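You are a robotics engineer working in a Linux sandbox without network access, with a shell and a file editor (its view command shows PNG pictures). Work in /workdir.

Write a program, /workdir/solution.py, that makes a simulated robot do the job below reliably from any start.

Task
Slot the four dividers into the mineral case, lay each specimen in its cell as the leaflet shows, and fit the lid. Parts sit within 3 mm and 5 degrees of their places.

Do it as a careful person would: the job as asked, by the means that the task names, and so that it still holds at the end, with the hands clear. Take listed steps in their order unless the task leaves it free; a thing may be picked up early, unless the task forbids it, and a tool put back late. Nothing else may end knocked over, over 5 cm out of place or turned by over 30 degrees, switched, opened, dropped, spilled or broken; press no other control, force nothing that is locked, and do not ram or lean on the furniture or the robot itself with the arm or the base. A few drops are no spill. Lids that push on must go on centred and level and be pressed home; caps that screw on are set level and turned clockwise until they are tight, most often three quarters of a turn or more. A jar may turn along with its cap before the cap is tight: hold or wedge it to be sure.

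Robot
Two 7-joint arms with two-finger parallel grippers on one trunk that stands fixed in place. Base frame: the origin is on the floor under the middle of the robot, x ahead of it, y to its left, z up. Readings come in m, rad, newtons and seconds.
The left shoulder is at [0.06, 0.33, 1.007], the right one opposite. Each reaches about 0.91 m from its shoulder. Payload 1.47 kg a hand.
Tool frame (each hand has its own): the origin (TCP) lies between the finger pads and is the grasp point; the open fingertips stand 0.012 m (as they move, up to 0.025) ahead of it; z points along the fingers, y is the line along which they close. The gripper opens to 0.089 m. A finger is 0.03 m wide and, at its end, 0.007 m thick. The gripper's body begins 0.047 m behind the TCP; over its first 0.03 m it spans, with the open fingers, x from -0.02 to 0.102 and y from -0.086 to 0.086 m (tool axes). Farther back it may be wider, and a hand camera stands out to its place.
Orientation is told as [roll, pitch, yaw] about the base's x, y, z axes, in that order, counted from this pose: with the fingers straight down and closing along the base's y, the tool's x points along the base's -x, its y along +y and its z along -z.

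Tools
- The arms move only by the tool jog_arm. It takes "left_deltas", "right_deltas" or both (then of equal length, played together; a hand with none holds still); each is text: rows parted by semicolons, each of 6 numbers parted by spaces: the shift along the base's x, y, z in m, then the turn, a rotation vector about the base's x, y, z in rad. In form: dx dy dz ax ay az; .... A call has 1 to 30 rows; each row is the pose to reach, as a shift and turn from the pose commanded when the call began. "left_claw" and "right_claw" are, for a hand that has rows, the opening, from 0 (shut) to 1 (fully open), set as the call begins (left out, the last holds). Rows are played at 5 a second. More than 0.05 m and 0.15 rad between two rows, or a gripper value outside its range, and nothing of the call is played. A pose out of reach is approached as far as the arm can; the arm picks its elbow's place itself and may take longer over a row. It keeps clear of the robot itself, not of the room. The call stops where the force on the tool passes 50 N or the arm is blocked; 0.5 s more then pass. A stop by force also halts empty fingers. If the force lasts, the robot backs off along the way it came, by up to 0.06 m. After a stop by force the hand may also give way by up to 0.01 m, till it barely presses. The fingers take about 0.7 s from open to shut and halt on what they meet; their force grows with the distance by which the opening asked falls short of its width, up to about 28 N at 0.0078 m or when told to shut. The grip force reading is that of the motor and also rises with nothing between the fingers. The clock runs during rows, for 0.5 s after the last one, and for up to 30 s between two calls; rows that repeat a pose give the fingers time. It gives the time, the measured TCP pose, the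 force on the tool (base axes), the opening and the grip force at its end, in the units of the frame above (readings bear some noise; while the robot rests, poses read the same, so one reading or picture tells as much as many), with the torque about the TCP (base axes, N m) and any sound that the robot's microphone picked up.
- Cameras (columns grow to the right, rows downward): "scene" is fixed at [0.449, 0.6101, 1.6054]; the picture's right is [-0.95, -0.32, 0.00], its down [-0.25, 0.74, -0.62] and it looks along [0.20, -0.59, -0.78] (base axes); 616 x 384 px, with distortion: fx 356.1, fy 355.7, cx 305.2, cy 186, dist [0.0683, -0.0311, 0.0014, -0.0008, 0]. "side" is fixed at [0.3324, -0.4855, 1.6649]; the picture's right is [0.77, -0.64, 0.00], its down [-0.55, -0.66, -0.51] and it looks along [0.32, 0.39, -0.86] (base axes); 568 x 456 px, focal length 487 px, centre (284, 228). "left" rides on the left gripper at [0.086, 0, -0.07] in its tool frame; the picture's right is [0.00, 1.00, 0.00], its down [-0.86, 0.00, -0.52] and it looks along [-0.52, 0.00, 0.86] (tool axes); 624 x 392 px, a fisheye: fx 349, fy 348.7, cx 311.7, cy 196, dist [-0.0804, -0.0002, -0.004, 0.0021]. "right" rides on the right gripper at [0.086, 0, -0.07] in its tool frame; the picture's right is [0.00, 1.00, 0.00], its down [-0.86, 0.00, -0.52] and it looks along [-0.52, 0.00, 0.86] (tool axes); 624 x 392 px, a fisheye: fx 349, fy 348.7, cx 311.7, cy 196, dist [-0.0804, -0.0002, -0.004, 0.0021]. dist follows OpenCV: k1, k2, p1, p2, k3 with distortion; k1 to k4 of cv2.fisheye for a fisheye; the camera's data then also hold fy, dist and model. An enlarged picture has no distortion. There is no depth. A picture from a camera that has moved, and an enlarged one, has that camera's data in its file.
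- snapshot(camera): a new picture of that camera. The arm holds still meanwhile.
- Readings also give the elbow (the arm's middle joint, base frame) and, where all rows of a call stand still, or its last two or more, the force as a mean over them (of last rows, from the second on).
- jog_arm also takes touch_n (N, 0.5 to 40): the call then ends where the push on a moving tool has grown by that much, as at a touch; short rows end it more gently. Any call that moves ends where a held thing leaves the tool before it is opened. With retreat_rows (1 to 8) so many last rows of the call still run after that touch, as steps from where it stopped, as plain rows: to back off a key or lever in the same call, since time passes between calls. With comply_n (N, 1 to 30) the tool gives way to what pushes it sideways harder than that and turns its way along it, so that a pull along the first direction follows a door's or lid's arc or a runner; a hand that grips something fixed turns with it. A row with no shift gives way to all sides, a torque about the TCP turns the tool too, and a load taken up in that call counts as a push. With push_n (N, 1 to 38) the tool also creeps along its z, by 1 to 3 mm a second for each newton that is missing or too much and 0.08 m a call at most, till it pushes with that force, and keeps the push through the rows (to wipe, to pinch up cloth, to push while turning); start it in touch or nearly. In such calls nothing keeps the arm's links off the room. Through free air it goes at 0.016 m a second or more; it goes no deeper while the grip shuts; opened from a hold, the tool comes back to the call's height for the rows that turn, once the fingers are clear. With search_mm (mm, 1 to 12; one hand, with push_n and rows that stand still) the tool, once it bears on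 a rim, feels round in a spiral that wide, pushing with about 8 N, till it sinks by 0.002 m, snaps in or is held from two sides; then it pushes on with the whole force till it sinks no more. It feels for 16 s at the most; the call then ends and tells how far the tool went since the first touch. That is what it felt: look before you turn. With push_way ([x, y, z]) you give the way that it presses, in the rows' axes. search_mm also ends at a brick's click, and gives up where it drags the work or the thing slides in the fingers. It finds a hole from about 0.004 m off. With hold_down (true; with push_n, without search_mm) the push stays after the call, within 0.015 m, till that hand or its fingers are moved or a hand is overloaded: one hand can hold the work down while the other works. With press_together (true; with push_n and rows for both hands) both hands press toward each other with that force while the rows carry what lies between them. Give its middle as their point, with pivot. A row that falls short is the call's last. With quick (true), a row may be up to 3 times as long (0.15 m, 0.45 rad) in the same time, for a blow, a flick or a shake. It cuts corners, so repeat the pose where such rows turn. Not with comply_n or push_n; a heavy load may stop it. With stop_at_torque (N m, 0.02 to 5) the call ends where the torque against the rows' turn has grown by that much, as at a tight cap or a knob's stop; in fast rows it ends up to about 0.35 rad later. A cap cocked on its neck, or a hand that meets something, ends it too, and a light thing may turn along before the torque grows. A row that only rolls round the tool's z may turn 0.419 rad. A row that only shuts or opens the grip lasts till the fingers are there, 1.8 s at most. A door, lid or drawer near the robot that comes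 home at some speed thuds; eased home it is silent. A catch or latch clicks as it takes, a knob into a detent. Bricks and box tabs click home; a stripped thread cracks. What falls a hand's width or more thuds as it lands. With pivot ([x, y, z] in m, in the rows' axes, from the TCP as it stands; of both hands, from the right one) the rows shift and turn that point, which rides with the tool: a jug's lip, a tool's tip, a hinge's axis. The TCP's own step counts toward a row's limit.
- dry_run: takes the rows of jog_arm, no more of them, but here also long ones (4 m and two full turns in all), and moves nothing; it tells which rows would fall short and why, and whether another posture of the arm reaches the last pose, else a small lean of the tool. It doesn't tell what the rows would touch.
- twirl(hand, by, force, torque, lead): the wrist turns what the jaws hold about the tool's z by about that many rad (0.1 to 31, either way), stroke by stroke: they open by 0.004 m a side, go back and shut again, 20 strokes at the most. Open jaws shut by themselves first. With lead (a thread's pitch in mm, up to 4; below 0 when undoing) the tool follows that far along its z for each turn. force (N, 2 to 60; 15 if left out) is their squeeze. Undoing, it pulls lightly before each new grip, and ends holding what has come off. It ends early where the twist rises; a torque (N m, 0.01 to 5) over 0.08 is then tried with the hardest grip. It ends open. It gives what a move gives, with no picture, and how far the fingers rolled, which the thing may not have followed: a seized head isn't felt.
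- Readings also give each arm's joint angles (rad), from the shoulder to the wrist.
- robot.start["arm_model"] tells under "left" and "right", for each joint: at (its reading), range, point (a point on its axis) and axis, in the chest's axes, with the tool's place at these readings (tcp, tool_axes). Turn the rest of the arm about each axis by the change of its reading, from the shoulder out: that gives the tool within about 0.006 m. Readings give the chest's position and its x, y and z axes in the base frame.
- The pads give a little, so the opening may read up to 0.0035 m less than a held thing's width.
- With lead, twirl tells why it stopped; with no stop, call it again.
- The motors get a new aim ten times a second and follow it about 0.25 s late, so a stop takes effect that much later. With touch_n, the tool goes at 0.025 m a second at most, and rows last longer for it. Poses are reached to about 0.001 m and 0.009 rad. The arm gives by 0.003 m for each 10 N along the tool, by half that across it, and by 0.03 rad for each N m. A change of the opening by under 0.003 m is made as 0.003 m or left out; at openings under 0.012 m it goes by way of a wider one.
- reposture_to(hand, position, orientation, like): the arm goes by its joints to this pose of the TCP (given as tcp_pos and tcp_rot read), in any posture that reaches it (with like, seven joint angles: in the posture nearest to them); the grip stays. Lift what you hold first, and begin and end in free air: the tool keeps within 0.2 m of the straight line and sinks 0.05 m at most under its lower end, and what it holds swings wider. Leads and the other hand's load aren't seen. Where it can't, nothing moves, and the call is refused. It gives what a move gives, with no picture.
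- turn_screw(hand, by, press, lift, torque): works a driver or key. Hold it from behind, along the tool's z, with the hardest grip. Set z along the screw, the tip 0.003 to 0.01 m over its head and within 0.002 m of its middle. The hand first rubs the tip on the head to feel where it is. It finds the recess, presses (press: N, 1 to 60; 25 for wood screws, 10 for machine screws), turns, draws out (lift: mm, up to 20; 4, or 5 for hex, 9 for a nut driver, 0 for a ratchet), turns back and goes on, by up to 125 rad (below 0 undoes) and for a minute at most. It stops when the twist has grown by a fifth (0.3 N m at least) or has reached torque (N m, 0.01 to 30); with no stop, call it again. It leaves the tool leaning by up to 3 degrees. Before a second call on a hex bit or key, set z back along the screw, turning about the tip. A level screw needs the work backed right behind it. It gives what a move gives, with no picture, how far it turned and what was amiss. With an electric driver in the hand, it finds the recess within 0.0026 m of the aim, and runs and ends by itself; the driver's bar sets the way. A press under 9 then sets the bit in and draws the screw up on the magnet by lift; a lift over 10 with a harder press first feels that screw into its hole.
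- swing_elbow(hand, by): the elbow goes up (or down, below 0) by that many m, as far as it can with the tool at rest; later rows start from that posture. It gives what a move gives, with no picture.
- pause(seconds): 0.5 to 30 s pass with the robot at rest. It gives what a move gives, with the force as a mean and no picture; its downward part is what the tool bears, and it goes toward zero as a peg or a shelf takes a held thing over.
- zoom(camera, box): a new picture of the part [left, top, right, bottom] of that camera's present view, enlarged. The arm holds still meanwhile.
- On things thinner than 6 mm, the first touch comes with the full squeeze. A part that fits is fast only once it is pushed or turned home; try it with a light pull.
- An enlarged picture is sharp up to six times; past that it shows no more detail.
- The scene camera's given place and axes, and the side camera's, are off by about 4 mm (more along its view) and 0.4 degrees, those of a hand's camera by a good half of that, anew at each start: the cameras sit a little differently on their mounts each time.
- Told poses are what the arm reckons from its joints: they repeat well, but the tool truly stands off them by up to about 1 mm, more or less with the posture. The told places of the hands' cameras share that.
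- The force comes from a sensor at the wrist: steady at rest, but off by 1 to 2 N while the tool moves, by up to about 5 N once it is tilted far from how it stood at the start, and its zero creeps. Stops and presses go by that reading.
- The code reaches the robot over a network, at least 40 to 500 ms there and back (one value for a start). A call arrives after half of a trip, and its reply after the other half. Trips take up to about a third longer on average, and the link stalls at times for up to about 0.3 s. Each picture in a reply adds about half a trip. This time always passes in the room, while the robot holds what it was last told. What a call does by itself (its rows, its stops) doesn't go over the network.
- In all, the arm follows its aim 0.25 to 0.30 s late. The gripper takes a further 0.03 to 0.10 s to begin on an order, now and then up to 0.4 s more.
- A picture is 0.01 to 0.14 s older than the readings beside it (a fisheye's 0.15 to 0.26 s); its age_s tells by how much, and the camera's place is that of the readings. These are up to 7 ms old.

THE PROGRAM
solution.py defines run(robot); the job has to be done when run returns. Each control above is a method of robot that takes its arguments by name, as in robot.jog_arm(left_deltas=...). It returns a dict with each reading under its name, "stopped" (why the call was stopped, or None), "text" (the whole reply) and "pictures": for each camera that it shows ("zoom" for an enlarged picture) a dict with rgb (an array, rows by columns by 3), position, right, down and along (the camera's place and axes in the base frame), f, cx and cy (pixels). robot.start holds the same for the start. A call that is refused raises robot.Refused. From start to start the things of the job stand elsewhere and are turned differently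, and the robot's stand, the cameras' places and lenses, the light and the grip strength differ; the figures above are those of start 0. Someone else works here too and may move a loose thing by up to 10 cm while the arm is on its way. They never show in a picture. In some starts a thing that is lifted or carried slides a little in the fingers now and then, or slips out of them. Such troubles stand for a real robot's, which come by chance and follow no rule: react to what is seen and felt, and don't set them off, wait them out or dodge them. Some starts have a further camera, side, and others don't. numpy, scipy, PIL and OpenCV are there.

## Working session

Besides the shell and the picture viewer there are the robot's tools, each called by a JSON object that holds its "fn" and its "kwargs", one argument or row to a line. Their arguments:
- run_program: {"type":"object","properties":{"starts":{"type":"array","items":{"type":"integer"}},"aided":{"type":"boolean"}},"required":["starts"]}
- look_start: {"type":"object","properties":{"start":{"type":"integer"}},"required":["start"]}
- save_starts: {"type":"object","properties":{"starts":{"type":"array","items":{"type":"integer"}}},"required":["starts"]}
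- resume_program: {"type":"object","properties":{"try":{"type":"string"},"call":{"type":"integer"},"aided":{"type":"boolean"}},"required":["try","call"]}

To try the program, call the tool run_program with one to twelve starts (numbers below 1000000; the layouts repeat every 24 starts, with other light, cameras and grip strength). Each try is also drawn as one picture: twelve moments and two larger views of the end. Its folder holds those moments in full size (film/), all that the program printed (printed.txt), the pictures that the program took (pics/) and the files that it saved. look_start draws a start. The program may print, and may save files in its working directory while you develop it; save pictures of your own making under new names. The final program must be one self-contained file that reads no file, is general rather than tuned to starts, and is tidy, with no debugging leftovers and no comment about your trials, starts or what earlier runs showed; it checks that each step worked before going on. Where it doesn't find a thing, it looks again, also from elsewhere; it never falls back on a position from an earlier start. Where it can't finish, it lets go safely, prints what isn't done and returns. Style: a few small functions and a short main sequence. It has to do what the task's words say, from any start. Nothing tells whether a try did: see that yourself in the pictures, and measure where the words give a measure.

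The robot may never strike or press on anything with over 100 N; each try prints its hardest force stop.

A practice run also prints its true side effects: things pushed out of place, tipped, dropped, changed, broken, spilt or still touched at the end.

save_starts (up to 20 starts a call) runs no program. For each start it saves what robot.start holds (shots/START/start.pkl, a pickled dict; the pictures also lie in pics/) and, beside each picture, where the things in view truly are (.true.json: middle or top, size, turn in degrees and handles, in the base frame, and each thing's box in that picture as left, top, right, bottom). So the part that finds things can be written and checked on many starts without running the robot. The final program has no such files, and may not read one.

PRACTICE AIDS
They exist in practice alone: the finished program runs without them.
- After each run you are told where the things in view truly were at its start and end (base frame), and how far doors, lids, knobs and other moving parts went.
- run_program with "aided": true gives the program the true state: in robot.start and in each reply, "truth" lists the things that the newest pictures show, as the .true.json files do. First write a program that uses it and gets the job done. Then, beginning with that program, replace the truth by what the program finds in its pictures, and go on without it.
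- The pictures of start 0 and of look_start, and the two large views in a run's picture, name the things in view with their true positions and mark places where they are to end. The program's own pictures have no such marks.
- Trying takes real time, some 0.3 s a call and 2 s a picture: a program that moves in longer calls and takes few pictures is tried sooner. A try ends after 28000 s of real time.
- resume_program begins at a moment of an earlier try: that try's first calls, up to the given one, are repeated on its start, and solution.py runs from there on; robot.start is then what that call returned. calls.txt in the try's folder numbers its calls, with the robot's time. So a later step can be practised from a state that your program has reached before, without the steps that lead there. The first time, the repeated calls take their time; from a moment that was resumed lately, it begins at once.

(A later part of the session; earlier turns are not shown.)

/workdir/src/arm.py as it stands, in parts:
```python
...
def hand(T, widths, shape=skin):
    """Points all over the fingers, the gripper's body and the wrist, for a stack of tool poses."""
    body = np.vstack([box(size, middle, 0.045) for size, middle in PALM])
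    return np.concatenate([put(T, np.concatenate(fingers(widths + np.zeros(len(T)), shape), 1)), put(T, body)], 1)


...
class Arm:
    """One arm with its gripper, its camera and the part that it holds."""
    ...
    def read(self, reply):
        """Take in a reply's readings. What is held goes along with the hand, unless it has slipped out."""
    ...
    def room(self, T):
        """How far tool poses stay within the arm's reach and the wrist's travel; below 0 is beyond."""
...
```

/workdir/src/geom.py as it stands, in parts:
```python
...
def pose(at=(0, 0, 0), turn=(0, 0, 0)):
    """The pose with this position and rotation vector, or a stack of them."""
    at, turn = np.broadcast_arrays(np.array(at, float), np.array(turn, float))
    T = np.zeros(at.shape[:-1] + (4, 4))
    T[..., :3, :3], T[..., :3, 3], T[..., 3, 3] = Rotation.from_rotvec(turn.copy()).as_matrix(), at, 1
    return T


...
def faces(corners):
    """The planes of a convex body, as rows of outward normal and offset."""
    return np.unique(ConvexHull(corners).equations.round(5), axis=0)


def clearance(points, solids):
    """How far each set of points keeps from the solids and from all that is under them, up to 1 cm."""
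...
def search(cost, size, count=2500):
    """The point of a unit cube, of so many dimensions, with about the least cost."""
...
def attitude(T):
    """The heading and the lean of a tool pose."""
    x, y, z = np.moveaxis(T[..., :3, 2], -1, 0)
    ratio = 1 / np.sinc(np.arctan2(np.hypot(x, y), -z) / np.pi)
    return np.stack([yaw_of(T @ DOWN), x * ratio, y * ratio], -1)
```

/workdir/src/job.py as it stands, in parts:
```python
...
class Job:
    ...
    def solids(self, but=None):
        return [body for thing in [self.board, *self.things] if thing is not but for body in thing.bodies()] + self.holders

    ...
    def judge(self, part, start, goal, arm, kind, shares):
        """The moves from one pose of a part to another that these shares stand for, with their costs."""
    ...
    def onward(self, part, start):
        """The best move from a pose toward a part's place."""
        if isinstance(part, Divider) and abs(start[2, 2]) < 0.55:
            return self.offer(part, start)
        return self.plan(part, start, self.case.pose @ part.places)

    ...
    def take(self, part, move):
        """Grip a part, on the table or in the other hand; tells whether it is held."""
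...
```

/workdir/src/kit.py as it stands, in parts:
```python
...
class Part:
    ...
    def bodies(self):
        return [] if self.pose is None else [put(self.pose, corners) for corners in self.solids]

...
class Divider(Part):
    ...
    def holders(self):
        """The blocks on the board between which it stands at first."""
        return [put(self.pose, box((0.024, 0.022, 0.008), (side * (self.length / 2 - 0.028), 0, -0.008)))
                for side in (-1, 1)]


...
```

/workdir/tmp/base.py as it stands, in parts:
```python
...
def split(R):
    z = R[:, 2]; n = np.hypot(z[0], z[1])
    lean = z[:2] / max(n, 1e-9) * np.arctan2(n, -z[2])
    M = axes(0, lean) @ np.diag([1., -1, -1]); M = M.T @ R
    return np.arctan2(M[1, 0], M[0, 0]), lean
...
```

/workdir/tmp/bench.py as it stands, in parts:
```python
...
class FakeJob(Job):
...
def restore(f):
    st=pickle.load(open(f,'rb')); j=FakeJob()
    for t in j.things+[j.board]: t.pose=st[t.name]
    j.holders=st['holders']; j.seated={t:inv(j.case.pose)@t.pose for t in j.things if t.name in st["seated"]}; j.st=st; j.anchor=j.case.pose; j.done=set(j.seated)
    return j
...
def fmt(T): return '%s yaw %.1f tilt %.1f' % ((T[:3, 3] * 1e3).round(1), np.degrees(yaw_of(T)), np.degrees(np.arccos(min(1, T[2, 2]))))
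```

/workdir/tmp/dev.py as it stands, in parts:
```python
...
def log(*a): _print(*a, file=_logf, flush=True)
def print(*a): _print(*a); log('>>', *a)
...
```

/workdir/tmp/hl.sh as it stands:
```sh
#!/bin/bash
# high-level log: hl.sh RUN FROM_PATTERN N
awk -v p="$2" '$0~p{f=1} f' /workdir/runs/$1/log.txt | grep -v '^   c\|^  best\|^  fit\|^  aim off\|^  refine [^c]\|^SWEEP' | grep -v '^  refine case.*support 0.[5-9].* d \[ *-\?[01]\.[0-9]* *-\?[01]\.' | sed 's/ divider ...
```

```bash
cd /workdir && ls tmp/*.py | tr '\n' ' '; cat > tmp/fake.py <<'E'
exec(open('/workdir/tmp/bench.py').read())
def fake(run,n):
    f=[s for s in sorted(glob.glob(f'/workdir/runs/{run}/state_*.pk')) if int(s[-7:-3])<=n][-1] if n>0 else sorted(glob.glob(f'/workdir/runs/{run}/state_*.pk'))[n]
    j=restore(f); j.arms=[]; j.misses=0; j.case_known=True
    for side,sign in (('left',1),('right',-1)):
        a=Arm.__new__(Arm); a.side,a.sign,a.load,a.parked=side,sign,None,False; a.shoulder=np.array([0.06,0.33*sign,1.007]); j.arms.append(a)
    return j
def thing(j,name): return [t for t in j.things if t.name.startswith(name)][0]
def blockers(j,part,T,w):
    pts=hand(T[None],w); out=[]
    for t in [j.board]+j.things:
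        if t is not part and t.pose is not None:
            g=clearance(pts,t.bodies())[0]
            if g<0.003: out.append((t.name,round(float(g)*1e3,1)))
    g=clearance(pts,j.holders)[0]
    return out+([('holders',round(float(g)*1e3,1))] if g<0.003 else [])
E
cat > tmp/t1.py <<'E'
exec(open('/workdir/tmp/fake.py').read())
j=fake('024_start34',-3); p=thing(j,'right short'); print(fmt(p.pose))
for h in j.holders[4:]: print(h.min(0).round(3),h.max(0).round(3))
for t in j.specimens: print(t.name,t.pose[:3,3].round(3))
m=j.onward(p,p.pose); T=p.pose@m.take
print(m.cost,T[:3,3].round(3),attitude(T).round(2),blockers(j,p,T,m.width),blockers(j,p,T,m.opening))
E
python3 tmp/t1.py
```

```text
tmp/a.py tmp/b1.py tmp/b10.py tmp/b2.py tmp/b3.py tmp/b4.py tmp/b5.py tmp/b6.py tmp/b7.py tmp/b8.py tmp/b9.py tmp/ba.py tmp/base.py tmp/bench.py tmp/c1.py tmp/c2.py tmp/c3.py tmp/collect.py tmp/d1.py tmp/dev.py tmp/dev2.py tmp/e.py tmp/e20.py tmp/e21.py tmp/e22.py tmp/e23.py tmp/e24.py tmp/exp1.py tmp/exp2.py tmp/fake.py tmp/g1.py tmp/geo.py tmp/grid.py tmp/l1.py tmp/leaf.py tmp/leaf2.py tmp/lib.py tmp/mk.py tmp/mk2.py tmp/mkres.py tmp/model1.py tmp/model2.py tmp/model3.py tmp/mont.py tmp/mv.py tmp/ov.py tmp/res.py tmp/s1.py tmp/s2.py tmp/s3.py tmp/s4.py tmp/s5.py tmp/seg.py tmp/servo.py tmp/show.py tmp/sub.py tmp/summ.py tmp/t1.py tmp/t2.py tmp/t_cell.py tmp/t_chart.py tmp/t_coarse.py tmp/t_plan.py tmp/t_stone.py tmp/v2.py tmp/x1.py tmp/x2.py tmp/x3.py tmp/x4.py tmp/z1.py [ 748.5 -267.5  750.6] yaw -90.1 tilt 90.6
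[ 0.801 -0.212  0.748] [ 0.823 -0.188  0.756]
[ 0.801 -0.339  0.748] [ 0.823 -0.315  0.756]
[ 0.759 -0.206  0.748] [ 0.781 -0.182  0.756]
[ 0.759 -0.333  0.748] [ 0.781 -0.309  0.756]
jasper [ 0.636 -0.406  0.758]
malachite [ 0.646 -0.326  0.758]
quartz [ 0.724 -0.312  0.758]
sodalite [ 0.72  -0.4    0.758]
sulphur [ 0.692 -0.238  0.758]
amethyst [ 0.562 -0.404  0.758]
rhodonite [ 0.564 -0.262  0.758]
obsidian [ 0.702 -0.186  0.758]
calcite [ 0.632 -0.26   0.758]
124.766374231941 [ 0.748 -0.22   0.776] [1.57 0.   0.2 ] [('board', -2.5), ('holders', -2.4)] [('board', -1.4), ('holders', -1.5)]
```

```bash
cd /workdir && cat >> tmp/t1.py <<'E'
for sh in ([0,0.5,0.5,0.51,0.1,0.3],[1,0.5,0.5,0.51,0.1,0.3],[0,0.5,0.5,0.49,0.1,0.3],[1,0.5,0.5,0.49,0.1,0.3]):
    sh=np.array([sh]); mv=j.judge(p,p.pose,m.goal,m.arm,p.grips,sh); T=p.pose@mv.take[0]
    print(mv.cost,T[:3,3].round(3),attitude(T).round(2),blockers(j,p,T,mv.width[0]),blockers(j,p,T,mv.opening[0]),m.arm.room(T))
E
python3 tmp/t1.py | tail -5
```

```text
124.766374231941 [ 0.748 -0.22   0.776] [1.57 0.   0.2 ] [('board', -2.5), ('holders', -2.4)] [('board', -1.4), ('holders', -1.5)]
[1027.42890662] [ 0.748 -0.32   0.773] [-1.57  0.01  0.  ] [('board', -2.8), ('quartz', -14.4), ('holders', -7.7)] [('board', -2.5), ('quartz', -14.4), ('holders', -7.4)] 0.0339995055415071
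[203.34485885] [ 0.748 -0.32   0.773] [1.57 0.01 0.  ] [('board', -2.8), ('quartz', -14.4), ('holders', -7.7)] [('board', -2.5), ('quartz', -14.4), ('holders', -7.4)] 0.0339995055415071
[1031.80918744] [ 0.748 -0.215  0.773] [-1.57  0.01  0.  ] [('board', -2.7), ('holders', -6.5)] [('board', -2.4), ('holders', -6.5)] 0.02437099393982267
[139.21067918] [ 0.748 -0.215  0.773] [1.57 0.01 0.  ] [('board', -2.7), ('holders', -6.5)] [('board', -2.4), ('holders', -6.5)] 0.02437099393982267
```

```bash
cd /workdir && python3 - <<'E'
import os,re
for run in sorted(os.listdir('runs')):
    f=f'runs/{run}/log.txt'
    if run<'010' or not os.path.exists(f): continue
    L=open(f).read().split('\n'); out=[]; takes=0; held=None
    for i,l in enumerate(L):
        if l.startswith('TAKE') and 'True' in l: takes+=1; held=(l[5:l.index(' True')],i)
        if held and l.startswith('DROP') and ('left the tool' in ''.join(L[held[1]:i])): pass
        elif l.startswith('DROP') or l.startswith('CARRY'): held=None
        m=re.search(r' w (0\.\d+|-?\d\S*e-\d+) ',l)
        if held and l.startswith('   c') and ('left the tool' in l or (m and float(m[1])<0.002)):
            r=re.search(r'row (\d+)',l); nxt=[x for x in L[i:] if x.startswith('MEASURE '+held[0]+' True')][:1]
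            t=re.search(r'TRUE (\[.*?\]) yaw \S+ tilt (\d+)',nxt[0]) if nxt else None
            out.append('%s#%d r%s %s'%(held[0].replace(' divider',''),takes,r[1] if r else '?', '%s t%s'%(t[1],t[2]) if t else '')); held=None
    print(run,takes,'; '.join(out))
E
```

```text
012_start0 0 
012_start1 0 
013_start0 0 
014_start0 28 
014_start3 34 far long#1 r? [0.59, 0.168, 0.765] t8; far long#8 r5 [0.69, -0.09, 0.774] t89; far long#9 r? [0.69, -0.09, 0.774] t89; near long#10 r17 [0.69, -0.09, 0.774] t89
015_start0 16 
015_start2 2 
016_start2 0 
017_start2 35 
017_start4 2 near long#2 r6 [0.577, 0.325, 0.756] t111
017_start5 8 malachite#8 r7 [0.725, 0.006, 0.778] t52
017_start6 24 lid#18 r5 [0.729, 0.324, 0.764] t0; lid#21 r8 [0.64, -0.188, 0.764] t0
018_start4 0 
019_start6 2 lid#1 r4 [0.732, 0.325, 0.764] t0
020_start6 4 
021_start1 12 
021_start3 14 near long#2 r4 [0.59, 0.169, 0.76] t0
021_start7 12 
021_start8 12 
022_start12 14 
022_start13 16 
022_start14 17 
022_start15 14 
022_start17 18 
022_start18 18 
022_start19 16 
022_start20 22 
023_start21 32 obsidian#21 r? [0.535, -0.09, 0.759] t169
023_start22 22 rhodonite#20 r? [0.591, 0.014, 0.766] t174; rhodonite#21 r? [0.619, 0.098, 0.769] t134; rhodonite#22 r? [0.595, 0.099, 0.766] t174
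023_start23 13 sodalite#13 r? [0.664, 0.009, 0.767] t0
023_start24 12 malachite#12 r? [0.561, -0.164, 0.761] t85
023_start25 11 malachite#11 r19 [0.569, -0.225, 0.759] t0
023_start26 16 sulphur#16 r? [0.542, -0.184, 0.771] t77
023_start27 34 
023_start40 10 
024_start28 22 amethyst#22 r12 
024_start29 24 
024_start30 5 far long#1 r4 [0.59, 0.321, 0.76] t0; left short#5 r5 [0.825, -0.214, 0.754] t68
024_start31 19 
024_start32 3 
024_start33 22 
024_start34 7 right short#7 r5 [0.748, -0.265, 0.753] t109
024_start64 3 
```

```bash
cd /workdir && tmp/hl.sh 024_start64 "^INSTALL near long" 22 | cut -c1-190; echo ======; tmp/hl.sh 024_start33 "^DROP sodalite" 75 | grep -v '^ feel 3N left 0\|^ feel 2N left [23]\.' | cut -c1-170
```

```text
INSTALL near long True call 117 t 379
MEASURE left short True [860.5 -408.9 760.4] yaw -90.0 tilt 1.2 TRUE [0.86, -0.41, 0.76] yaw 0.0 tilt 0
ROUTE left short right seat cost 5.9 w 4.0+15.9 take [-1.6 0.34 -0.2 ] hold [-0. 0.19 -0. ]
 feel 3N left 0.4
TAKE left short True width 4.9 (4.0)
DROP left short 0.29159422656837936 [822.1 -320.7 815.4] yaw -63.7 tilt 14.7
CARRY left short off [85.6 -187.5 0. ] mm [10.7 -10.7 -63.2] deg
MEASURE left short True [819.5 -323.6 774.1] yaw -71.0 tilt 80.5 TRUE [0.819, -0.324, 0.774] yaw 31.0 tilt 80
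ROUTE left short right REST [0.682 0. 0.87 ] cost 1059.3 w 24.0+11.8 take [2.13 -0.08 -0.01] hold [0.09 -0.23 0.77]
 feel 2N left 0.5
RAKE left short [819.5 -337.6 774.1] yaw -71.0 tilt 80.5
MEASURE left short True [819.3 -323.7 774.2] yaw -71.1 tilt 80.9 TRUE [0.819, -0.324, 0.774] yaw 31.0 tilt 80
ROUTE left short right REST [0.682 0. 0.87 ] cost 1057.5 w 24.0+15.0 take [2.12 -0.08 -0. ] hold [0.08 -0.22 0.77]
 feel 2N left 0.4
RAKE left short [819.3 -337.7 774.2] yaw -71.1 tilt 80.9
MEASURE left short True [819.6 -323.6 774.4] yaw -71.0 tilt 80.6 TRUE [0.819, -0.324, 0.774] yaw 31.0 tilt 80
ROUTE left short right REST [0.682 0. 0.87 ] cost 1058.8 w 24.0+13.5 take [-1.02 -0.07 -0.03] hold [-3.05 -0.25 0.77]
 feel 2N left 0.5
RAKE left short [819.6 -337.6 774.4] yaw -71.0 tilt 80.6
MEASURE left short True [819.6 -323.5 774.1] yaw -71.0 tilt 80.4 TRUE [0.819, -0.324, 0.774] yaw 31.0 tilt 80
ROUTE left short right REST [0.682 0. 0.87 ] cost 1059.9 w 24.0+8.4 take [-1.02 -0.07 -0.04] hold [-3.04 -0.26 0.77]
 feel 2N left 0.9
======
DROP sodalite 0.7940113193615186 [651.1 75.4 813.4] yaw -0.4 tilt 0.2
CARRY sodalite off [-12.8 -25.8 -0. ] mm [0.2 0.1 0.3] deg
MEASURE sodalite True [683. 57. 766.1] yaw 14.6 tilt 168.8 TRUE [0.683, 0.057, 0.765] yaw -58.0 tilt 169 off [6.5 -66. -0.9] mm [82.5 147.3 2.1] deg
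ROUTE sodalite left REST [0.553 -0.128 0.761] cost 8.5 w 32.3+3.0 take [-0.11 -0.06 0.09] hold [-0.35 0.37 -0.19]
 feel 3N left 12.9
 feel 3N left 13.2
TAKE sodalite False width 34.7 (32.3)
MEASURE malachite True [735.9 55.8 767.1] yaw -0.7 tilt 0.3 TRUE [0.736, 0.055, 0.767] yaw 0.0 tilt 0 off [-0.6 0.6 0.1] mm [-0.1 0.3 -0.6] deg
CARRY sodalite off [6.3 -65.9 -0.9] mm [82.5 147.3 2.2] deg
MEASURE sodalite True [682.5 57.3 766.3] yaw 15.4 tilt 169.0 TRUE [0.683, 0.057, 0.765] yaw -58.0 tilt 169 off [6.3 -65.8 -0.7] mm [82.6 147.6 2.2] deg
ROUTE sodalite left REST [0.553 -0.128 0.761] cost 7.2 w 28.2+4.9 take [-2.72 -0.11 0.06] hold [-2.99 0.31 -0.22]
 feel 3N left 15.3
 feel 3N left 13.9
TAKE sodalite False width 33.5 (28.2)
MEASURE malachite True [735.6 55.8 767.2] yaw -0.7 tilt 0.3 TRUE [0.736, 0.055, 0.767] yaw 0.0 tilt 0 off [-0.6 1.1 0.2] mm [-0.3 0.1 -0.6] deg
CARRY sodalite off [7.7 -66.1 0.2] mm [82.9 147.4 2.3] deg
MEASURE sodalite True [682.7 57.7 766.4] yaw 18.3 tilt 169.0 TRUE [0.683, 0.057, 0.765] yaw -58.0 tilt 169 off [6.6 -65.7 -0.6] mm [82.8 147.4 2.6] deg
ROUTE sodalite right REST [0.553 -0.128 0.761] cost 9.3 w 32.2+3.5 take [2.96 0.07 0.08] hold [2.67 0.48 -0.25]
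 feel 3N left 12.9
 feel 3N left 9.8
TAKE sodalite False width 35.9 (32.2)
MEASURE malachite True [735. 55.1 766.1] yaw -1.1 tilt 1.0 TRUE [0.736, 0.055, 0.767] yaw 0.0 tilt 0 off [-0.2 0.6 -0.9] mm [-0.9 0.5 -0.8] deg
CARRY sodalite off [7.1 -66.4 0.2] mm [83. 147.3 2.8] deg
MEASURE sodalite True [682.3 57.1 766.4] yaw 24.1 tilt 168.3 TRUE [0.683, 0.057, 0.765] yaw -58.0 tilt 169 off [6.6 -65.6 -0.6] mm [82.4 147. 3.6] deg
ROUTE sodalite right REST [0.573 -0.168 0.763] cost 15.0 w 32.1+3.2 take [-0.17 0.15 0.04] hold [-0.56 0.83 -0.61]
 feel 3N left 1.3
TAKE sodalite True width 30.8 (32.1)
CARRY sodalite off [-101.8 -290.6 -4.1] mm [77.2 87.9 0.1] deg
MEASURE sodalite True [580.8 -180.1 758.5] yaw -23.3 tilt 168.5 TRUE [0.581, -0.18, 0.757] yaw 268.0 tilt 169
ROUTE sodalite right REST [0.553 -0.128 0.766] cost 2.9 w 34.0+8.0 take [2.03 -0.46 0.87] hold [2.47 0.37 -0.19]
TAKE sodalite True width 33.5 (34.0)
CARRY sodalite off [-121.8 -251.3 -1.9] mm [50.2 72.3 0.3] deg
MEASURE sodalite True [571.7 -133.5 758.9] yaw 33.4 tilt 168.9 TRUE [0.572, -0.133, 0.757] yaw -37.0 tilt 169
ROUTE sodalite right REST [0.553 -0.128 0.766] cost 3.4 w 33.9+8.3 take [-0.12 -0.38 -0. ] hold [-0.72 0.81 -0.61]
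TAKE sodalite True width 33.5 (33.9)
 feel 2N left 1.3
CARRY sodalite off [-121.8 -250.9 -2.9] mm [51.4 72.3 0.4] deg
MEASURE sodalite True [568.9 -129.3 758.6] yaw 60.6 tilt 168.6 TRUE [0.569, -0.129, 0.757] yaw -12.0 tilt 169
ROUTE sodalite right REST [0.553 -0.128 0.766] cost 4.0 w 34.0+8.2 take [0.28 -0.4 -0.13] hold [-0.75 0.82 -0.54]
TAKE sodalite True width 33.5 (34.0)
CARRY sodalite off [-121.6 -250.4 -2.1] mm [52.6 71.2 -0.3] deg
MEASURE sodalite True [566.9 -129.2 758.2] yaw 64.2 tilt 168.7 TRUE [0.567, -0.129, 0.757] yaw -6.0 tilt 169
ROUTE sodalite right REST [0.553 -0.128 0.766] cost 3.4 w 33.9+15.2 take [0.33 -0.27 -0.15] hold [-0.8 0.89 -0.63]
TAKE sodalite True width 33.5 (33.9)
 feel 2N left 1.8
CARRY sodalite off [-121.9 -251.5 -2.1] mm [51. 72.7 0.2] deg
MEASURE sodalite True [568. -133.5 758.3] yaw 89.0 tilt 168.9 TRUE [0.568, -0.133, 0.757] yaw 15.0 tilt 169
ROUTE sodalite right REST [0.553 -0.128 0.766] cost 3.2 w 33.9+14.3 take [0.76 -0.24 -0.3 ] hold [-0.79 0.8 -0.62]
TAKE sodalite True width 33.5 (33.9)
 feel 2N left 1.7
CARRY sodalite off [-122. -251.5 -2.1] mm [53.6 70.5 -0.1] deg
MEASURE sodalite True [573.3 -134. 758.5] yaw 16.7 tilt 169.1 TRUE [0.574, -0.134, 0.757] yaw -53.0 tilt 169
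ROUTE sodalite right REST [0.553 -0.128 0.766] cost 2.9 w 34.0+11.7 take [-0.51 -0.33 0.12] hold [-0.8 0.86 -0.6 ]
TAKE sodalite True width 33.9 (34.0)
CARRY sodalite off [-121.7 -251.7 -1.9] mm [51.6 72.7 -0.5] deg
MEASURE sodalite True [572.6 -132. 758.7] yaw 27.9 tilt 169.0 TRUE [0.573, -0.132, 0.757] yaw -43.0 tilt 169
ROUTE sodalite right REST [0.553 -0.128 0.766] cost 3.0 w 33.9+9.5 take [-0.31 -0.36 0.08] hold [-0.78 0.86 -0.57]
TAKE sodalite True width 33.5 (33.9)
 feel 2N left 1.8
CARRY sodalite off [-122.1 -251.2 -2.3] mm [51.7 72.1 -0. ] deg
MEASURE sodalite True [570.8 -129. 758.9] yaw 36.5 tilt 169.0 TRUE [0.571, -0.129, 0.757] yaw -34.0 tilt 169
ROUTE sodalite right REST [0.553 -0.128 0.766] cost 2.8 w 33.9+14.6 take [-0.11 -0.37 -0.03] hold [-0.77 0.82 -0.62]
TAKE sodalite True width 33.5 (33.9)
```

```bash
cd /workdir && tmp/hl.sh 024_start31 "^DROP calcite" 50 | grep -v '^ feel 3N left 0\|^ feel 2N left [23]\.' | cut -c1-170; echo ======; tmp/hl.sh 024_start28 "^INSTALL sulphur" 75 | grep -v '^ feel 3N left 0\|^ feel 2N left [23]\.' | cut -c1-170
```

```text
DROP calcite 0.8889766911140218 [624.9 -142.4 813.9] yaw -19.7 tilt 0.2
CARRY calcite off [0.5 -5.1 -0. ] mm [0.2 -0.2 -19.5] deg
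 refine case [676.5 -44.1 748.2] yaw 0.1 tilt 0.0 support 0.47 d [0.4 0.4 0.2] [0. 0. -0.]
MEASURE calcite True [619.8 -95.8 766.4] yaw -138.1 tilt 169.9 TRUE [0.619, -0.096, 0.765] yaw 243.0 tilt 170 off [0.2 16.4 -0.6] mm [150.2 91.3 -14.5] deg
ROUTE calcite right seat cost 1161.5 w 36.6+12.6 take [0.71 0.64 0.9 ] hold [3.05 1.84 0.26]
 feel 2N left 9.0
RAKE calcite [619.8 -95.8 766.4] yaw -138.1 tilt 169.9
MEASURE calcite True [619.7 -95.9 765.9] yaw -135.5 tilt 170.2 TRUE [0.619, -0.096, 0.765] yaw 243.0 tilt 170 off [0.7 16.3 -1.1] mm [150.4 90.8 -14. ] deg
ROUTE calcite right seat cost 1162.6 w 36.6+13.9 take [0.73 0.62 0.92] hold [3.02 1.85 0.22]
 feel 2N left 9.5
RAKE calcite [621.7 -95.9 765.9] yaw -135.5 tilt 170.2
 refine case [676.5 -44.2 748.1] yaw 0.1 tilt 0.0 support 0.46 d [0.6 -0.1 0.1] [0. -0. -0.]
MEASURE calcite True [619.5 -95.9 765.9] yaw -134.3 tilt 170.2 TRUE [0.619, -0.096, 0.765] yaw 243.0 tilt 170 off [-0.1 16.4 -1.1] mm [149.8 91.8 -13.9] deg
ROUTE calcite left seat cost 1162.9 w 36.6+12.8 take [0.7 0.65 0.9 ] hold [3.05 1.84 0.29]
 feel 2N left 9.4
RAKE calcite [623.5 -95.9 765.9] yaw -134.3 tilt 170.2
 refine case [676.9 -44.3 748. ] yaw 0.0 tilt 0.0 support 0.49 d [0.4 -0.1 0. ] [0. -0. -0.1]
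MEASURE calcite True [619.7 -96. 765.8] yaw -135.3 tilt 170.2 TRUE [0.619, -0.096, 0.765] yaw 243.0 tilt 170 off [-0.3 16.3 -1.2] mm [149.8 91.8 -14. ] deg
ROUTE calcite right seat cost 1162.5 w 36.6+12.7 take [0.72 0.63 0.91] hold [3.04 1.85 0.26]
 feel 2N left 9.7
RAKE calcite [623.7 -96. 765.8] yaw -135.3 tilt 170.2
MEASURE calcite True [622.6 -95.8 765.9] yaw -132.7 tilt 170.1 TRUE [0.622, -0.095, 0.765] yaw 244.0 tilt 170 off [2.8 16.7 -1.1] mm [149.3 92.2 -13.9] deg
ROUTE calcite right seat cost 1162.2 w 36.6+16.0 take [0.68 0.67 0.88] hold [3.07 1.83 0.34]
 feel 2N left 9.5
RAKE calcite [622.6 -95.8 765.9] yaw -132.7 tilt 170.1
 refine case [677.2 -44.3 748.2] yaw 0.1 tilt 0.0 support 0.49 d [0.5 0.1 0.2] [0. -0. -0.]
MEASURE calcite True [622.1 -96. 766.2] yaw -135.2 tilt 170.2 TRUE [0.621, -0.096, 0.765] yaw 244.0 tilt 170 off [1.9 16.4 -0.8] mm [149.1 92.9 -14. ] deg
ROUTE calcite right seat cost 1162.4 w 36.6+15.1 take [0.7 0.65 0.9 ] hold [3.07 1.84 0.32]
 feel 2N left 9.1
RAKE calcite [626.1 -94. 766.2] yaw -135.2 tilt 170.2
 refine case [677.2 -44.3 748.1] yaw 0.0 tilt 0.0 support 0.46 d [0. -0. 0.1] [0. -0. -0.]
MEASURE calcite True [622. -96.1 766.2] yaw -133.7 tilt 170.1 TRUE [0.621, -0.096, 0.765] yaw 244.0 tilt 170 off [1.8 16.2 -0.8] mm [148.6 93.5 -14. ] deg
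ROUTE calcite right seat cost 1162.2 w 36.6+11.0 take [0.73 0.62 0.91] hold [3.05 1.84 0.28]
 feel 2N left 9.0
RAKE calcite [624. -98.1 766.2] yaw -133.7 tilt 170.1
MEASURE calcite True [622.1 -96.2 765.8] yaw -70.8 tilt 167.4 TRUE [0.621, -0.096, 0.765] yaw 245.0 tilt 168 off [2.1 16.3 -1.2] mm [143.9 89.4 -10.8] deg
ROUTE calcite right seat cost 1152.9 w 34.2+13.7 take [1.24 0.1 1.1 ] hold [2.52 1.69 -0.66]
 feel 2N left 9.1
RAKE calcite [620.1 -100.2 765.8] yaw -70.8 tilt 167.4
MEASURE calcite True [621.1 -97.5 765.8] yaw -133.4 tilt 170.2 TRUE [0.62, -0.098, 0.765] yaw 244.0 tilt 170 off [1. 14.8 -1.2] mm [148.8 93.2 -13.8] deg
ROUTE calcite right seat cost 1162.9 w 36.6+9.8 take [0.71 0.64 0.91] hold [3.06 1.84 0.3 ]
 feel 2N left 9.7
RAKE calcite [625.1 -99.5 765.8] yaw -133.4 tilt 170.2
MEASURE calcite True [623.9 -97. 765.7] yaw -71.7 tilt 167.4 TRUE [0.623, -0.097, 0.765] yaw 245.0 tilt 168 off [4.1 15.3 -1.3] mm [144. 89.3 -10.9] deg
ROUTE calcite right seat cost 1153.2 w 34.1+8.7 take [1.21 0.12 1.1 ] hold [2.54 1.71 -0.62]
 feel 2N left 9.3
RAKE calcite [623.9 -97. 765.7] yaw -71.7 tilt 167.4
 refine case [677.4 -44.5 748.2] yaw 0.1 tilt 0.0 support 0.47 d [0.7 -0.3 0.2] [0. -0. -0.]
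MEASURE calcite True [624.1 -97.1 765.9] yaw -70.5 tilt 167.5 TRUE [0.623, -0.097, 0.765] yaw 245.0 tilt 168 off [3.6 15.5 -1.1] mm [143.6 90. -10.8] deg
ROUTE calcite right seat cost 1153.3 w 34.2+16.0 take [1.24 0.09 1.1 ] hold [2.53 1.7 -0.65]
======
INSTALL sulphur True call 925 t 2763
MEASURE amethyst True [665.3 -346. 754.7] yaw -29.9 tilt 20.9 TRUE [0.665, -0.346, 0.755] yaw -31.0 tilt 21
ROUTE amethyst right seat cost 4.5 w 35.8+13.6 take [-1.19 0.03 0.38] hold [-0.69 0.01 0.02]
SHIFT amethyst [-0.003 -0.041 0.033]
TAKE amethyst False width 49.6 (35.8)
CARRY amethyst off [-6. -379.1 -12.3] mm [20.3 5.8 -26.2] deg
MEASURE amethyst True [665.3 -346. 755.4] yaw -29.9 tilt 20.9 TRUE [0.665, -0.346, 0.755] yaw -31.0 tilt 21
ROUTE amethyst right seat cost 4.5 w 35.6+16.0 take [1.94 0.01 0.38] hold [2.43 -0. 0.01]
TAKE amethyst True width 35.5 (35.6)
DROP amethyst 0.65733321207644 [673.4 -123.9 814.7] yaw -11.3 tilt 7.4
CARRY amethyst off [-2.1 -90.7 -0. ] mm [6.8 1.8 -9.8] deg
MEASURE amethyst True [628.9 -104.4 759.7] yaw -63.3 tilt 138.1 TRUE [0.629, -0.104, 0.759] yaw -40.0 tilt 138
ROUTE amethyst right REST [0.557 -0.112 0.766] cost 6.4 w 35.0+5.7 take [-1.16 0.51 -0.83] hold [0.01 -0.4 -0.21]
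 feel 3N left 8.8
 feel 3N left 9.0
TAKE amethyst False width 40.4 (35.0)
MEASURE obsidian True [700.9 -136.8 758.8] yaw 0.8 tilt 0.7 TRUE [0.701, -0.137, 0.759] yaw 1.0 tilt 0
CARRY amethyst off [-47.4 -97.5 -7.7] mm [-42.8 -134.9 -27.9] deg
MEASURE amethyst True [629.1 -104.5 759.6] yaw -63.0 tilt 137.9 TRUE [0.629, -0.104, 0.759] yaw -40.0 tilt 138
ROUTE amethyst right REST [0.557 -0.112 0.766] cost 5.3 w 34.3+11.5 take [-1.25 0.4 -0.86] hold [-0.02 -0.4 -0.31]
 feel 3N left 37.5
 feel 3N left 37.4
TAKE amethyst False width 45.1 (34.3)
CARRY amethyst off [-47.2 -97.7 -7.8] mm [-43.2 -134.6 -27.7] deg
MEASURE amethyst True [629.2 -104.3 759.4] yaw -62.7 tilt 137.8 TRUE [0.629, -0.104, 0.759] yaw -40.0 tilt 138
ROUTE amethyst right REST [0.557 -0.112 0.766] cost 6.2 w 34.2+7.3 take [-1.35 0.4 -0.94] hold [-0.1 -0.34 -0.33]
 feel 3N left 18.0
 feel 3N left 17.3
TAKE amethyst False width 41.3 (34.2)
CARRY amethyst off [-47.6 -97.3 -7.4] mm [-43.3 -134.4 -27.5] deg
MEASURE amethyst True [629.1 -104.8 759.8] yaw -62.7 tilt 137.7 TRUE [0.629, -0.104, 0.759] yaw -40.0 tilt 138
ROUTE amethyst right REST [0.557 -0.112 0.766] cost 6.8 w 35.9+4.9 take [-0.97 0.56 -0.72] hold [0.12 -0.47 -0.12]
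TAKE amethyst True width 35.2 (35.9)
CARRY amethyst off [-118.5 -106.8 -1.4] mm [12.9 -56.2 0.1] deg
MEASURE amethyst True [537.9 -115.6 759.6] yaw -13.5 tilt 138.2 TRUE [0.538, -0.115, 0.759] yaw 10.0 tilt 138
ROUTE amethyst right REST [0.557 -0.112 0.766] cost 17.9 w 33.1+15.2 take [-0.79 0.91 -0.54] hold [-0.24 -0.28 -0.54]
TAKE amethyst True width 33.1 (33.1)
CARRY amethyst off [-127.9 -110.7 -0. ] mm [13.3 -109. -1.7] deg
MEASURE amethyst False [547.8 -115.3 767. ] yaw -4.2 tilt 109.8 TRUE [0.483, -0.218, 0.011] yaw -52.0 tilt 0
 refine case [677.5 62. 748. ] yaw -2.2 tilt 0.0 support 0.81 d [-0.1 2.2 -0. ] [0. 0. -0.6]
MEASURE amethyst False [667.2 -3.7 758.5] yaw -0.6 tilt 0.0 TRUE [0.483, -0.218, 0.011] yaw -52.0 tilt 0 off [-10.8 1.9 -8.5] mm [0. 0. 1.6] deg
MEASURE amethyst False [688. -5.3 758.5] yaw -0.1 tilt 0.0 TRUE [0.483, -0.218, 0.011] yaw -52.0 tilt 0 off [10.1 0.4 -8.5] mm [0. 0. 2.2] deg
MEASURE amethyst False [547.8 -115.3 767. ] yaw -4.2 tilt 109.8 TRUE [0.483, -0.218, 0.011] yaw -52.0 tilt 0
MEASURE amethyst False [670.2 -6.2 758.5] yaw -0.0 tilt 0.0 TRUE [0.483, -0.218, 0.011] yaw -52.0 tilt 0 off [-7.9 -1. -8.5] mm [0. 0. 2.3] deg
MEASURE amethyst False [687.1 1.7 758.5] yaw -0.0 tilt 0.0 TRUE [0.483, -0.218, 0.011] yaw -52.0 tilt 0 off [9.6 7.9 -8.5] mm [0. 0. 2.3] deg
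MEASURE amethyst False [547.8 -115.3 767. ] yaw -4.2 tilt 109.8 TRUE [0.483, -0.218, 0.011] yaw -52.0 tilt 0
MEASURE amethyst False [671. -5.8 758.5] yaw 0.1 tilt 0.0 TRUE [0.483, -0.218, 0.011] yaw -52.0 tilt 0 off [-7.2 -0.5 -8.5] mm [0. 0. 2.4] deg
MEASURE amethyst False [689.8 1.7 758.5] yaw -0.1 tilt 0.0 TRUE [0.483, -0.218, 0.011] yaw -52.0 tilt 0 off [11.4 8. -8.5] mm [0. 0. 2.3] deg
MEASURE amethyst False [547.8 -115.3 767. ] yaw -4.2 tilt 109.8 TRUE [0.483, -0.218, 0.011] yaw -52.0 tilt 0
MEASURE amethyst False [668.3 -5.9 758.5] yaw -0.0 tilt 0.0 TRUE [0.483, -0.218, 0.011] yaw -52.0 tilt 0 off [-10. -0.6 -8.5] mm [0. 0. 2.3] deg
MEASURE amethyst False [687.5 -8.4 758.5] yaw 0.1 tilt 0.0 TRUE [0.483, -0.218, 0.011] yaw -52.0 tilt 0 off [9.8 -1.9 -8.5] mm [0. 0. 2.3] deg
INSTALL amethyst False call 1198 t 3569
>> Not in place: amethyst, rhodonite, obsidian, calcite, lid
```

```bash
cd /workdir && cat > tmp/t2.py <<'E'
exec(open('/workdir/tmp/bench.py').read())
j=FakeJob()
def sphere(n):
    i=np.arange(n)+.5; z=1-2*i/n; a=i*2.399963; r=np.sqrt(1-z*z); return np.c_[r*np.cos(a),r*np.sin(a),z]
for s in j.specimens:
    P=s.solids[0]; H=ConvexHull(P); tri=P[H.simplices]; vol=abs(np.linalg.det(tri)); c=(tri.sum(1)/4*vol[:,None]).sum(0)/vol.sum()
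    Q=P-c; F=faces(Q); out=[]
    for f in F:
        up=-f[:3]; u=np.cross(up,(0.3,0.5,0.8)); u/=norm(u); v=np.cross(up,u); a=np.arange(0,6.28,0.1)[:,None]; h0=-(Q@up).min(); m=0
        for d in np.radians(np.arange(1,30)):
            ring_=np.cos(d)*up+np.sin(d)*(np.cos(a)*u+np.sin(a)*v); h=-(Q@ring_.T).min(0)
            if h.min()<h0: break
            m=d; h0=h.min()
        if m>0.03: out.append((np.degrees(np.arccos(np.clip(up[2],-1,1))),np.degrees(np.arctan2(up[1],up[0])),np.degrees(m),-f[3]*1e3))
    print(s.name,(c*1e3).round(1),' '.join('t%.0f/a%.0f/m%.0f'%o[:3] for o in sorted(out)))
E
python3 tmp/t2.py; grep -h '^MEASURE.*True.*TRUE' runs/02[1-4]*/log.txt | grep -v divider | awk '{for(i=1;i<=NF;i++) if($i=="tilt") t=$(i+1); if (t>40) print $2, t}' | sort | uniq -c | awk '{printf "%s %s(%s) ", $2,$3,$1}'
```

```text
jasper [-0.1 -0.1 -0.1] t15/a-18/m29 t75/a52/m12 t78/a-150/m10 t80/a111/m6 t86/a7/m12 t98/a76/m6 t98/a-81/m2 t113/a-14/m4 t115/a-82/m7 t120/a-121/m3 t122/a132/m9 t123/a3/m13 t124/a175/m8 t132/a-66/m10 t139/a110/m7 t140/a14/m8 t145/a-169/m10 t173/a177/m21
malachite [-0.1 -0.3 -0.9] t0/a-180/m29 t64/a93/m4 t65/a179/m5 t69/a-48/m13 t70/a-1/m4 t82/a-13/m2 t84/a-165/m21 t85/a153/m24 t87/a102/m4 t88/a16/m10 t96/a-4/m10 t97/a-156/m2 t104/a-115/m3 t127/a152/m8 t135/a20/m9 t144/a-164/m10 t168/a-16/m29
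quartz [-0.3 -0.6 -0.7] t0/a0/m29 t63/a62/m2 t70/a118/m9 t70/a-106/m3 t71/a-154/m3 t75/a152/m13 t75/a152/m13 t78/a61/m7 t83/a-43/m11 t83/a-105/m5 t85/a-153/m13 t85/a5/m12 t91/a76/m6 t97/a-76/m6 t100/a122/m8 t102/a25/m7 t103/a-136/m5 t105/a178/m4 t106/a-26/m7 t116/a-134/m10 t122/a125/m9 t124/a-25/m4 t136/a174/m14 t136/a174/m14 t175/a-42/m29
sodalite [-0.3  0.2 -0.8] t0/a-180/m29 t66/a-135/m2 t76/a177/m19 t80/a25/m3 t84/a-55/m2 t84/a-137/m19 t87/a68/m10 t88/a-18/m6 t97/a-29/m3 t101/a77/m6 t104/a7/m3 t105/a166/m3 t116/a-25/m2 t116/a5/m11 t122/a-137/m4 t128/a-94/m2 t144/a-72/m6 t169/a142/m29
sulphur [ 0.3 -0.2 -0.7] t0/a-180/m29 t67/a111/m9 t68/a111/m11 t76/a-153/m16 t79/a39/m4 t83/a-38/m5 t84/a12/m3 t94/a139/m9 t94/a-176/m14 t96/a-24/m7 t96/a21/m13 t96/a83/m10 t103/a-76/m2 t114/a-75/m10 t124/a18/m5 t130/a90/m4 t143/a-15/m8 t173/a-148/m29
amethyst [-0.  -0.1 -0.9] t0/a0/m29 t57/a164/m11 t72/a-21/m18 t73/a154/m6 t77/a102/m3 t78/a-105/m17 t81/a108/m18 t84/a-168/m22 t85/a-168/m22 t91/a71/m2 t92/a168/m4 t103/a8/m6 t122/a-40/m2 t125/a159/m7 t130/a8/m4 t133/a119/m2 t139/a13/m16 t139/a112/m5 t166/a-119/m11 t175/a0/m7
rhodonite [ 0.3  0.4 -0.8] t0/a-180/m6 t20/a-1/m18 t54/a168/m9 t76/a166/m5 t79/a63/m9 t89/a8/m5 t91/a-162/m17 t95/a142/m13 t96/a-35/m4 t104/a-110/m4 t122/a-9/m4 t123/a34/m2 t124/a-41/m6 t134/a5/m13 t168/a155/m10 t175/a-82/m9
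obsidian [-0.   1.  -0.6] t0/a180/m29 t63/a-100/m3 t64/a174/m5 t75/a44/m11 t75/a44/m12 t76/a123/m11 t80/a-99/m2 t80/a164/m3 t90/a-167/m6 t93/a170/m8 t93/a170/m8 t94/a13/m16 t95/a-33/m18 t104/a-85/m4 t115/a108/m13 t127/a-32/m2 t134/a172/m20 t144/a-3/m8 t165/a18/m11 t169/a-159/m15
calcite [-0.5  0.4 -0.9] t0/a-180/m29 t50/a-154/m2 t53/a-26/m8 t68/a-120/m6 t68/a136/m5 t69/a-13/m6 t70/a-58/m4 t70/a22/m6 t71/a-169/m11 t75/a177/m3 t77/a6/m12 t79/a-60/m3 t85/a-117/m9 t85/a137/m10 t95/a161/m7 t98/a-43/m10 t100/a-153/m3 t103/a-98/m5 t123/a-45/m4 t142/a148/m2 t144/a-18/m7 t168/a157/m3 t171/a-176/m4
amethyst 138(5) amethyst 139(1) amethyst 167(1) amethyst 80(1) calcite 168(4) calcite 170(26) calcite 46(1) calcite 73(1) jasper 173(1) jasper 70(1) jasper 77(1) malachite 49(1) malachite 85(4) malachite 86(1) obsidian 133(4) obsidian 169(2) obsidian 92(2) obsidian 93(1) quartz 175(16) quartz 43(1) rhodonite 134(1) rhodonite 174(4) rhodonite 98(1) sodalite 115(2) sodalite 169(14) sodalite 62(1) sulphur 158(3) sulphur 173(1) sulphur 76(3) sulphur 77(8) 
```

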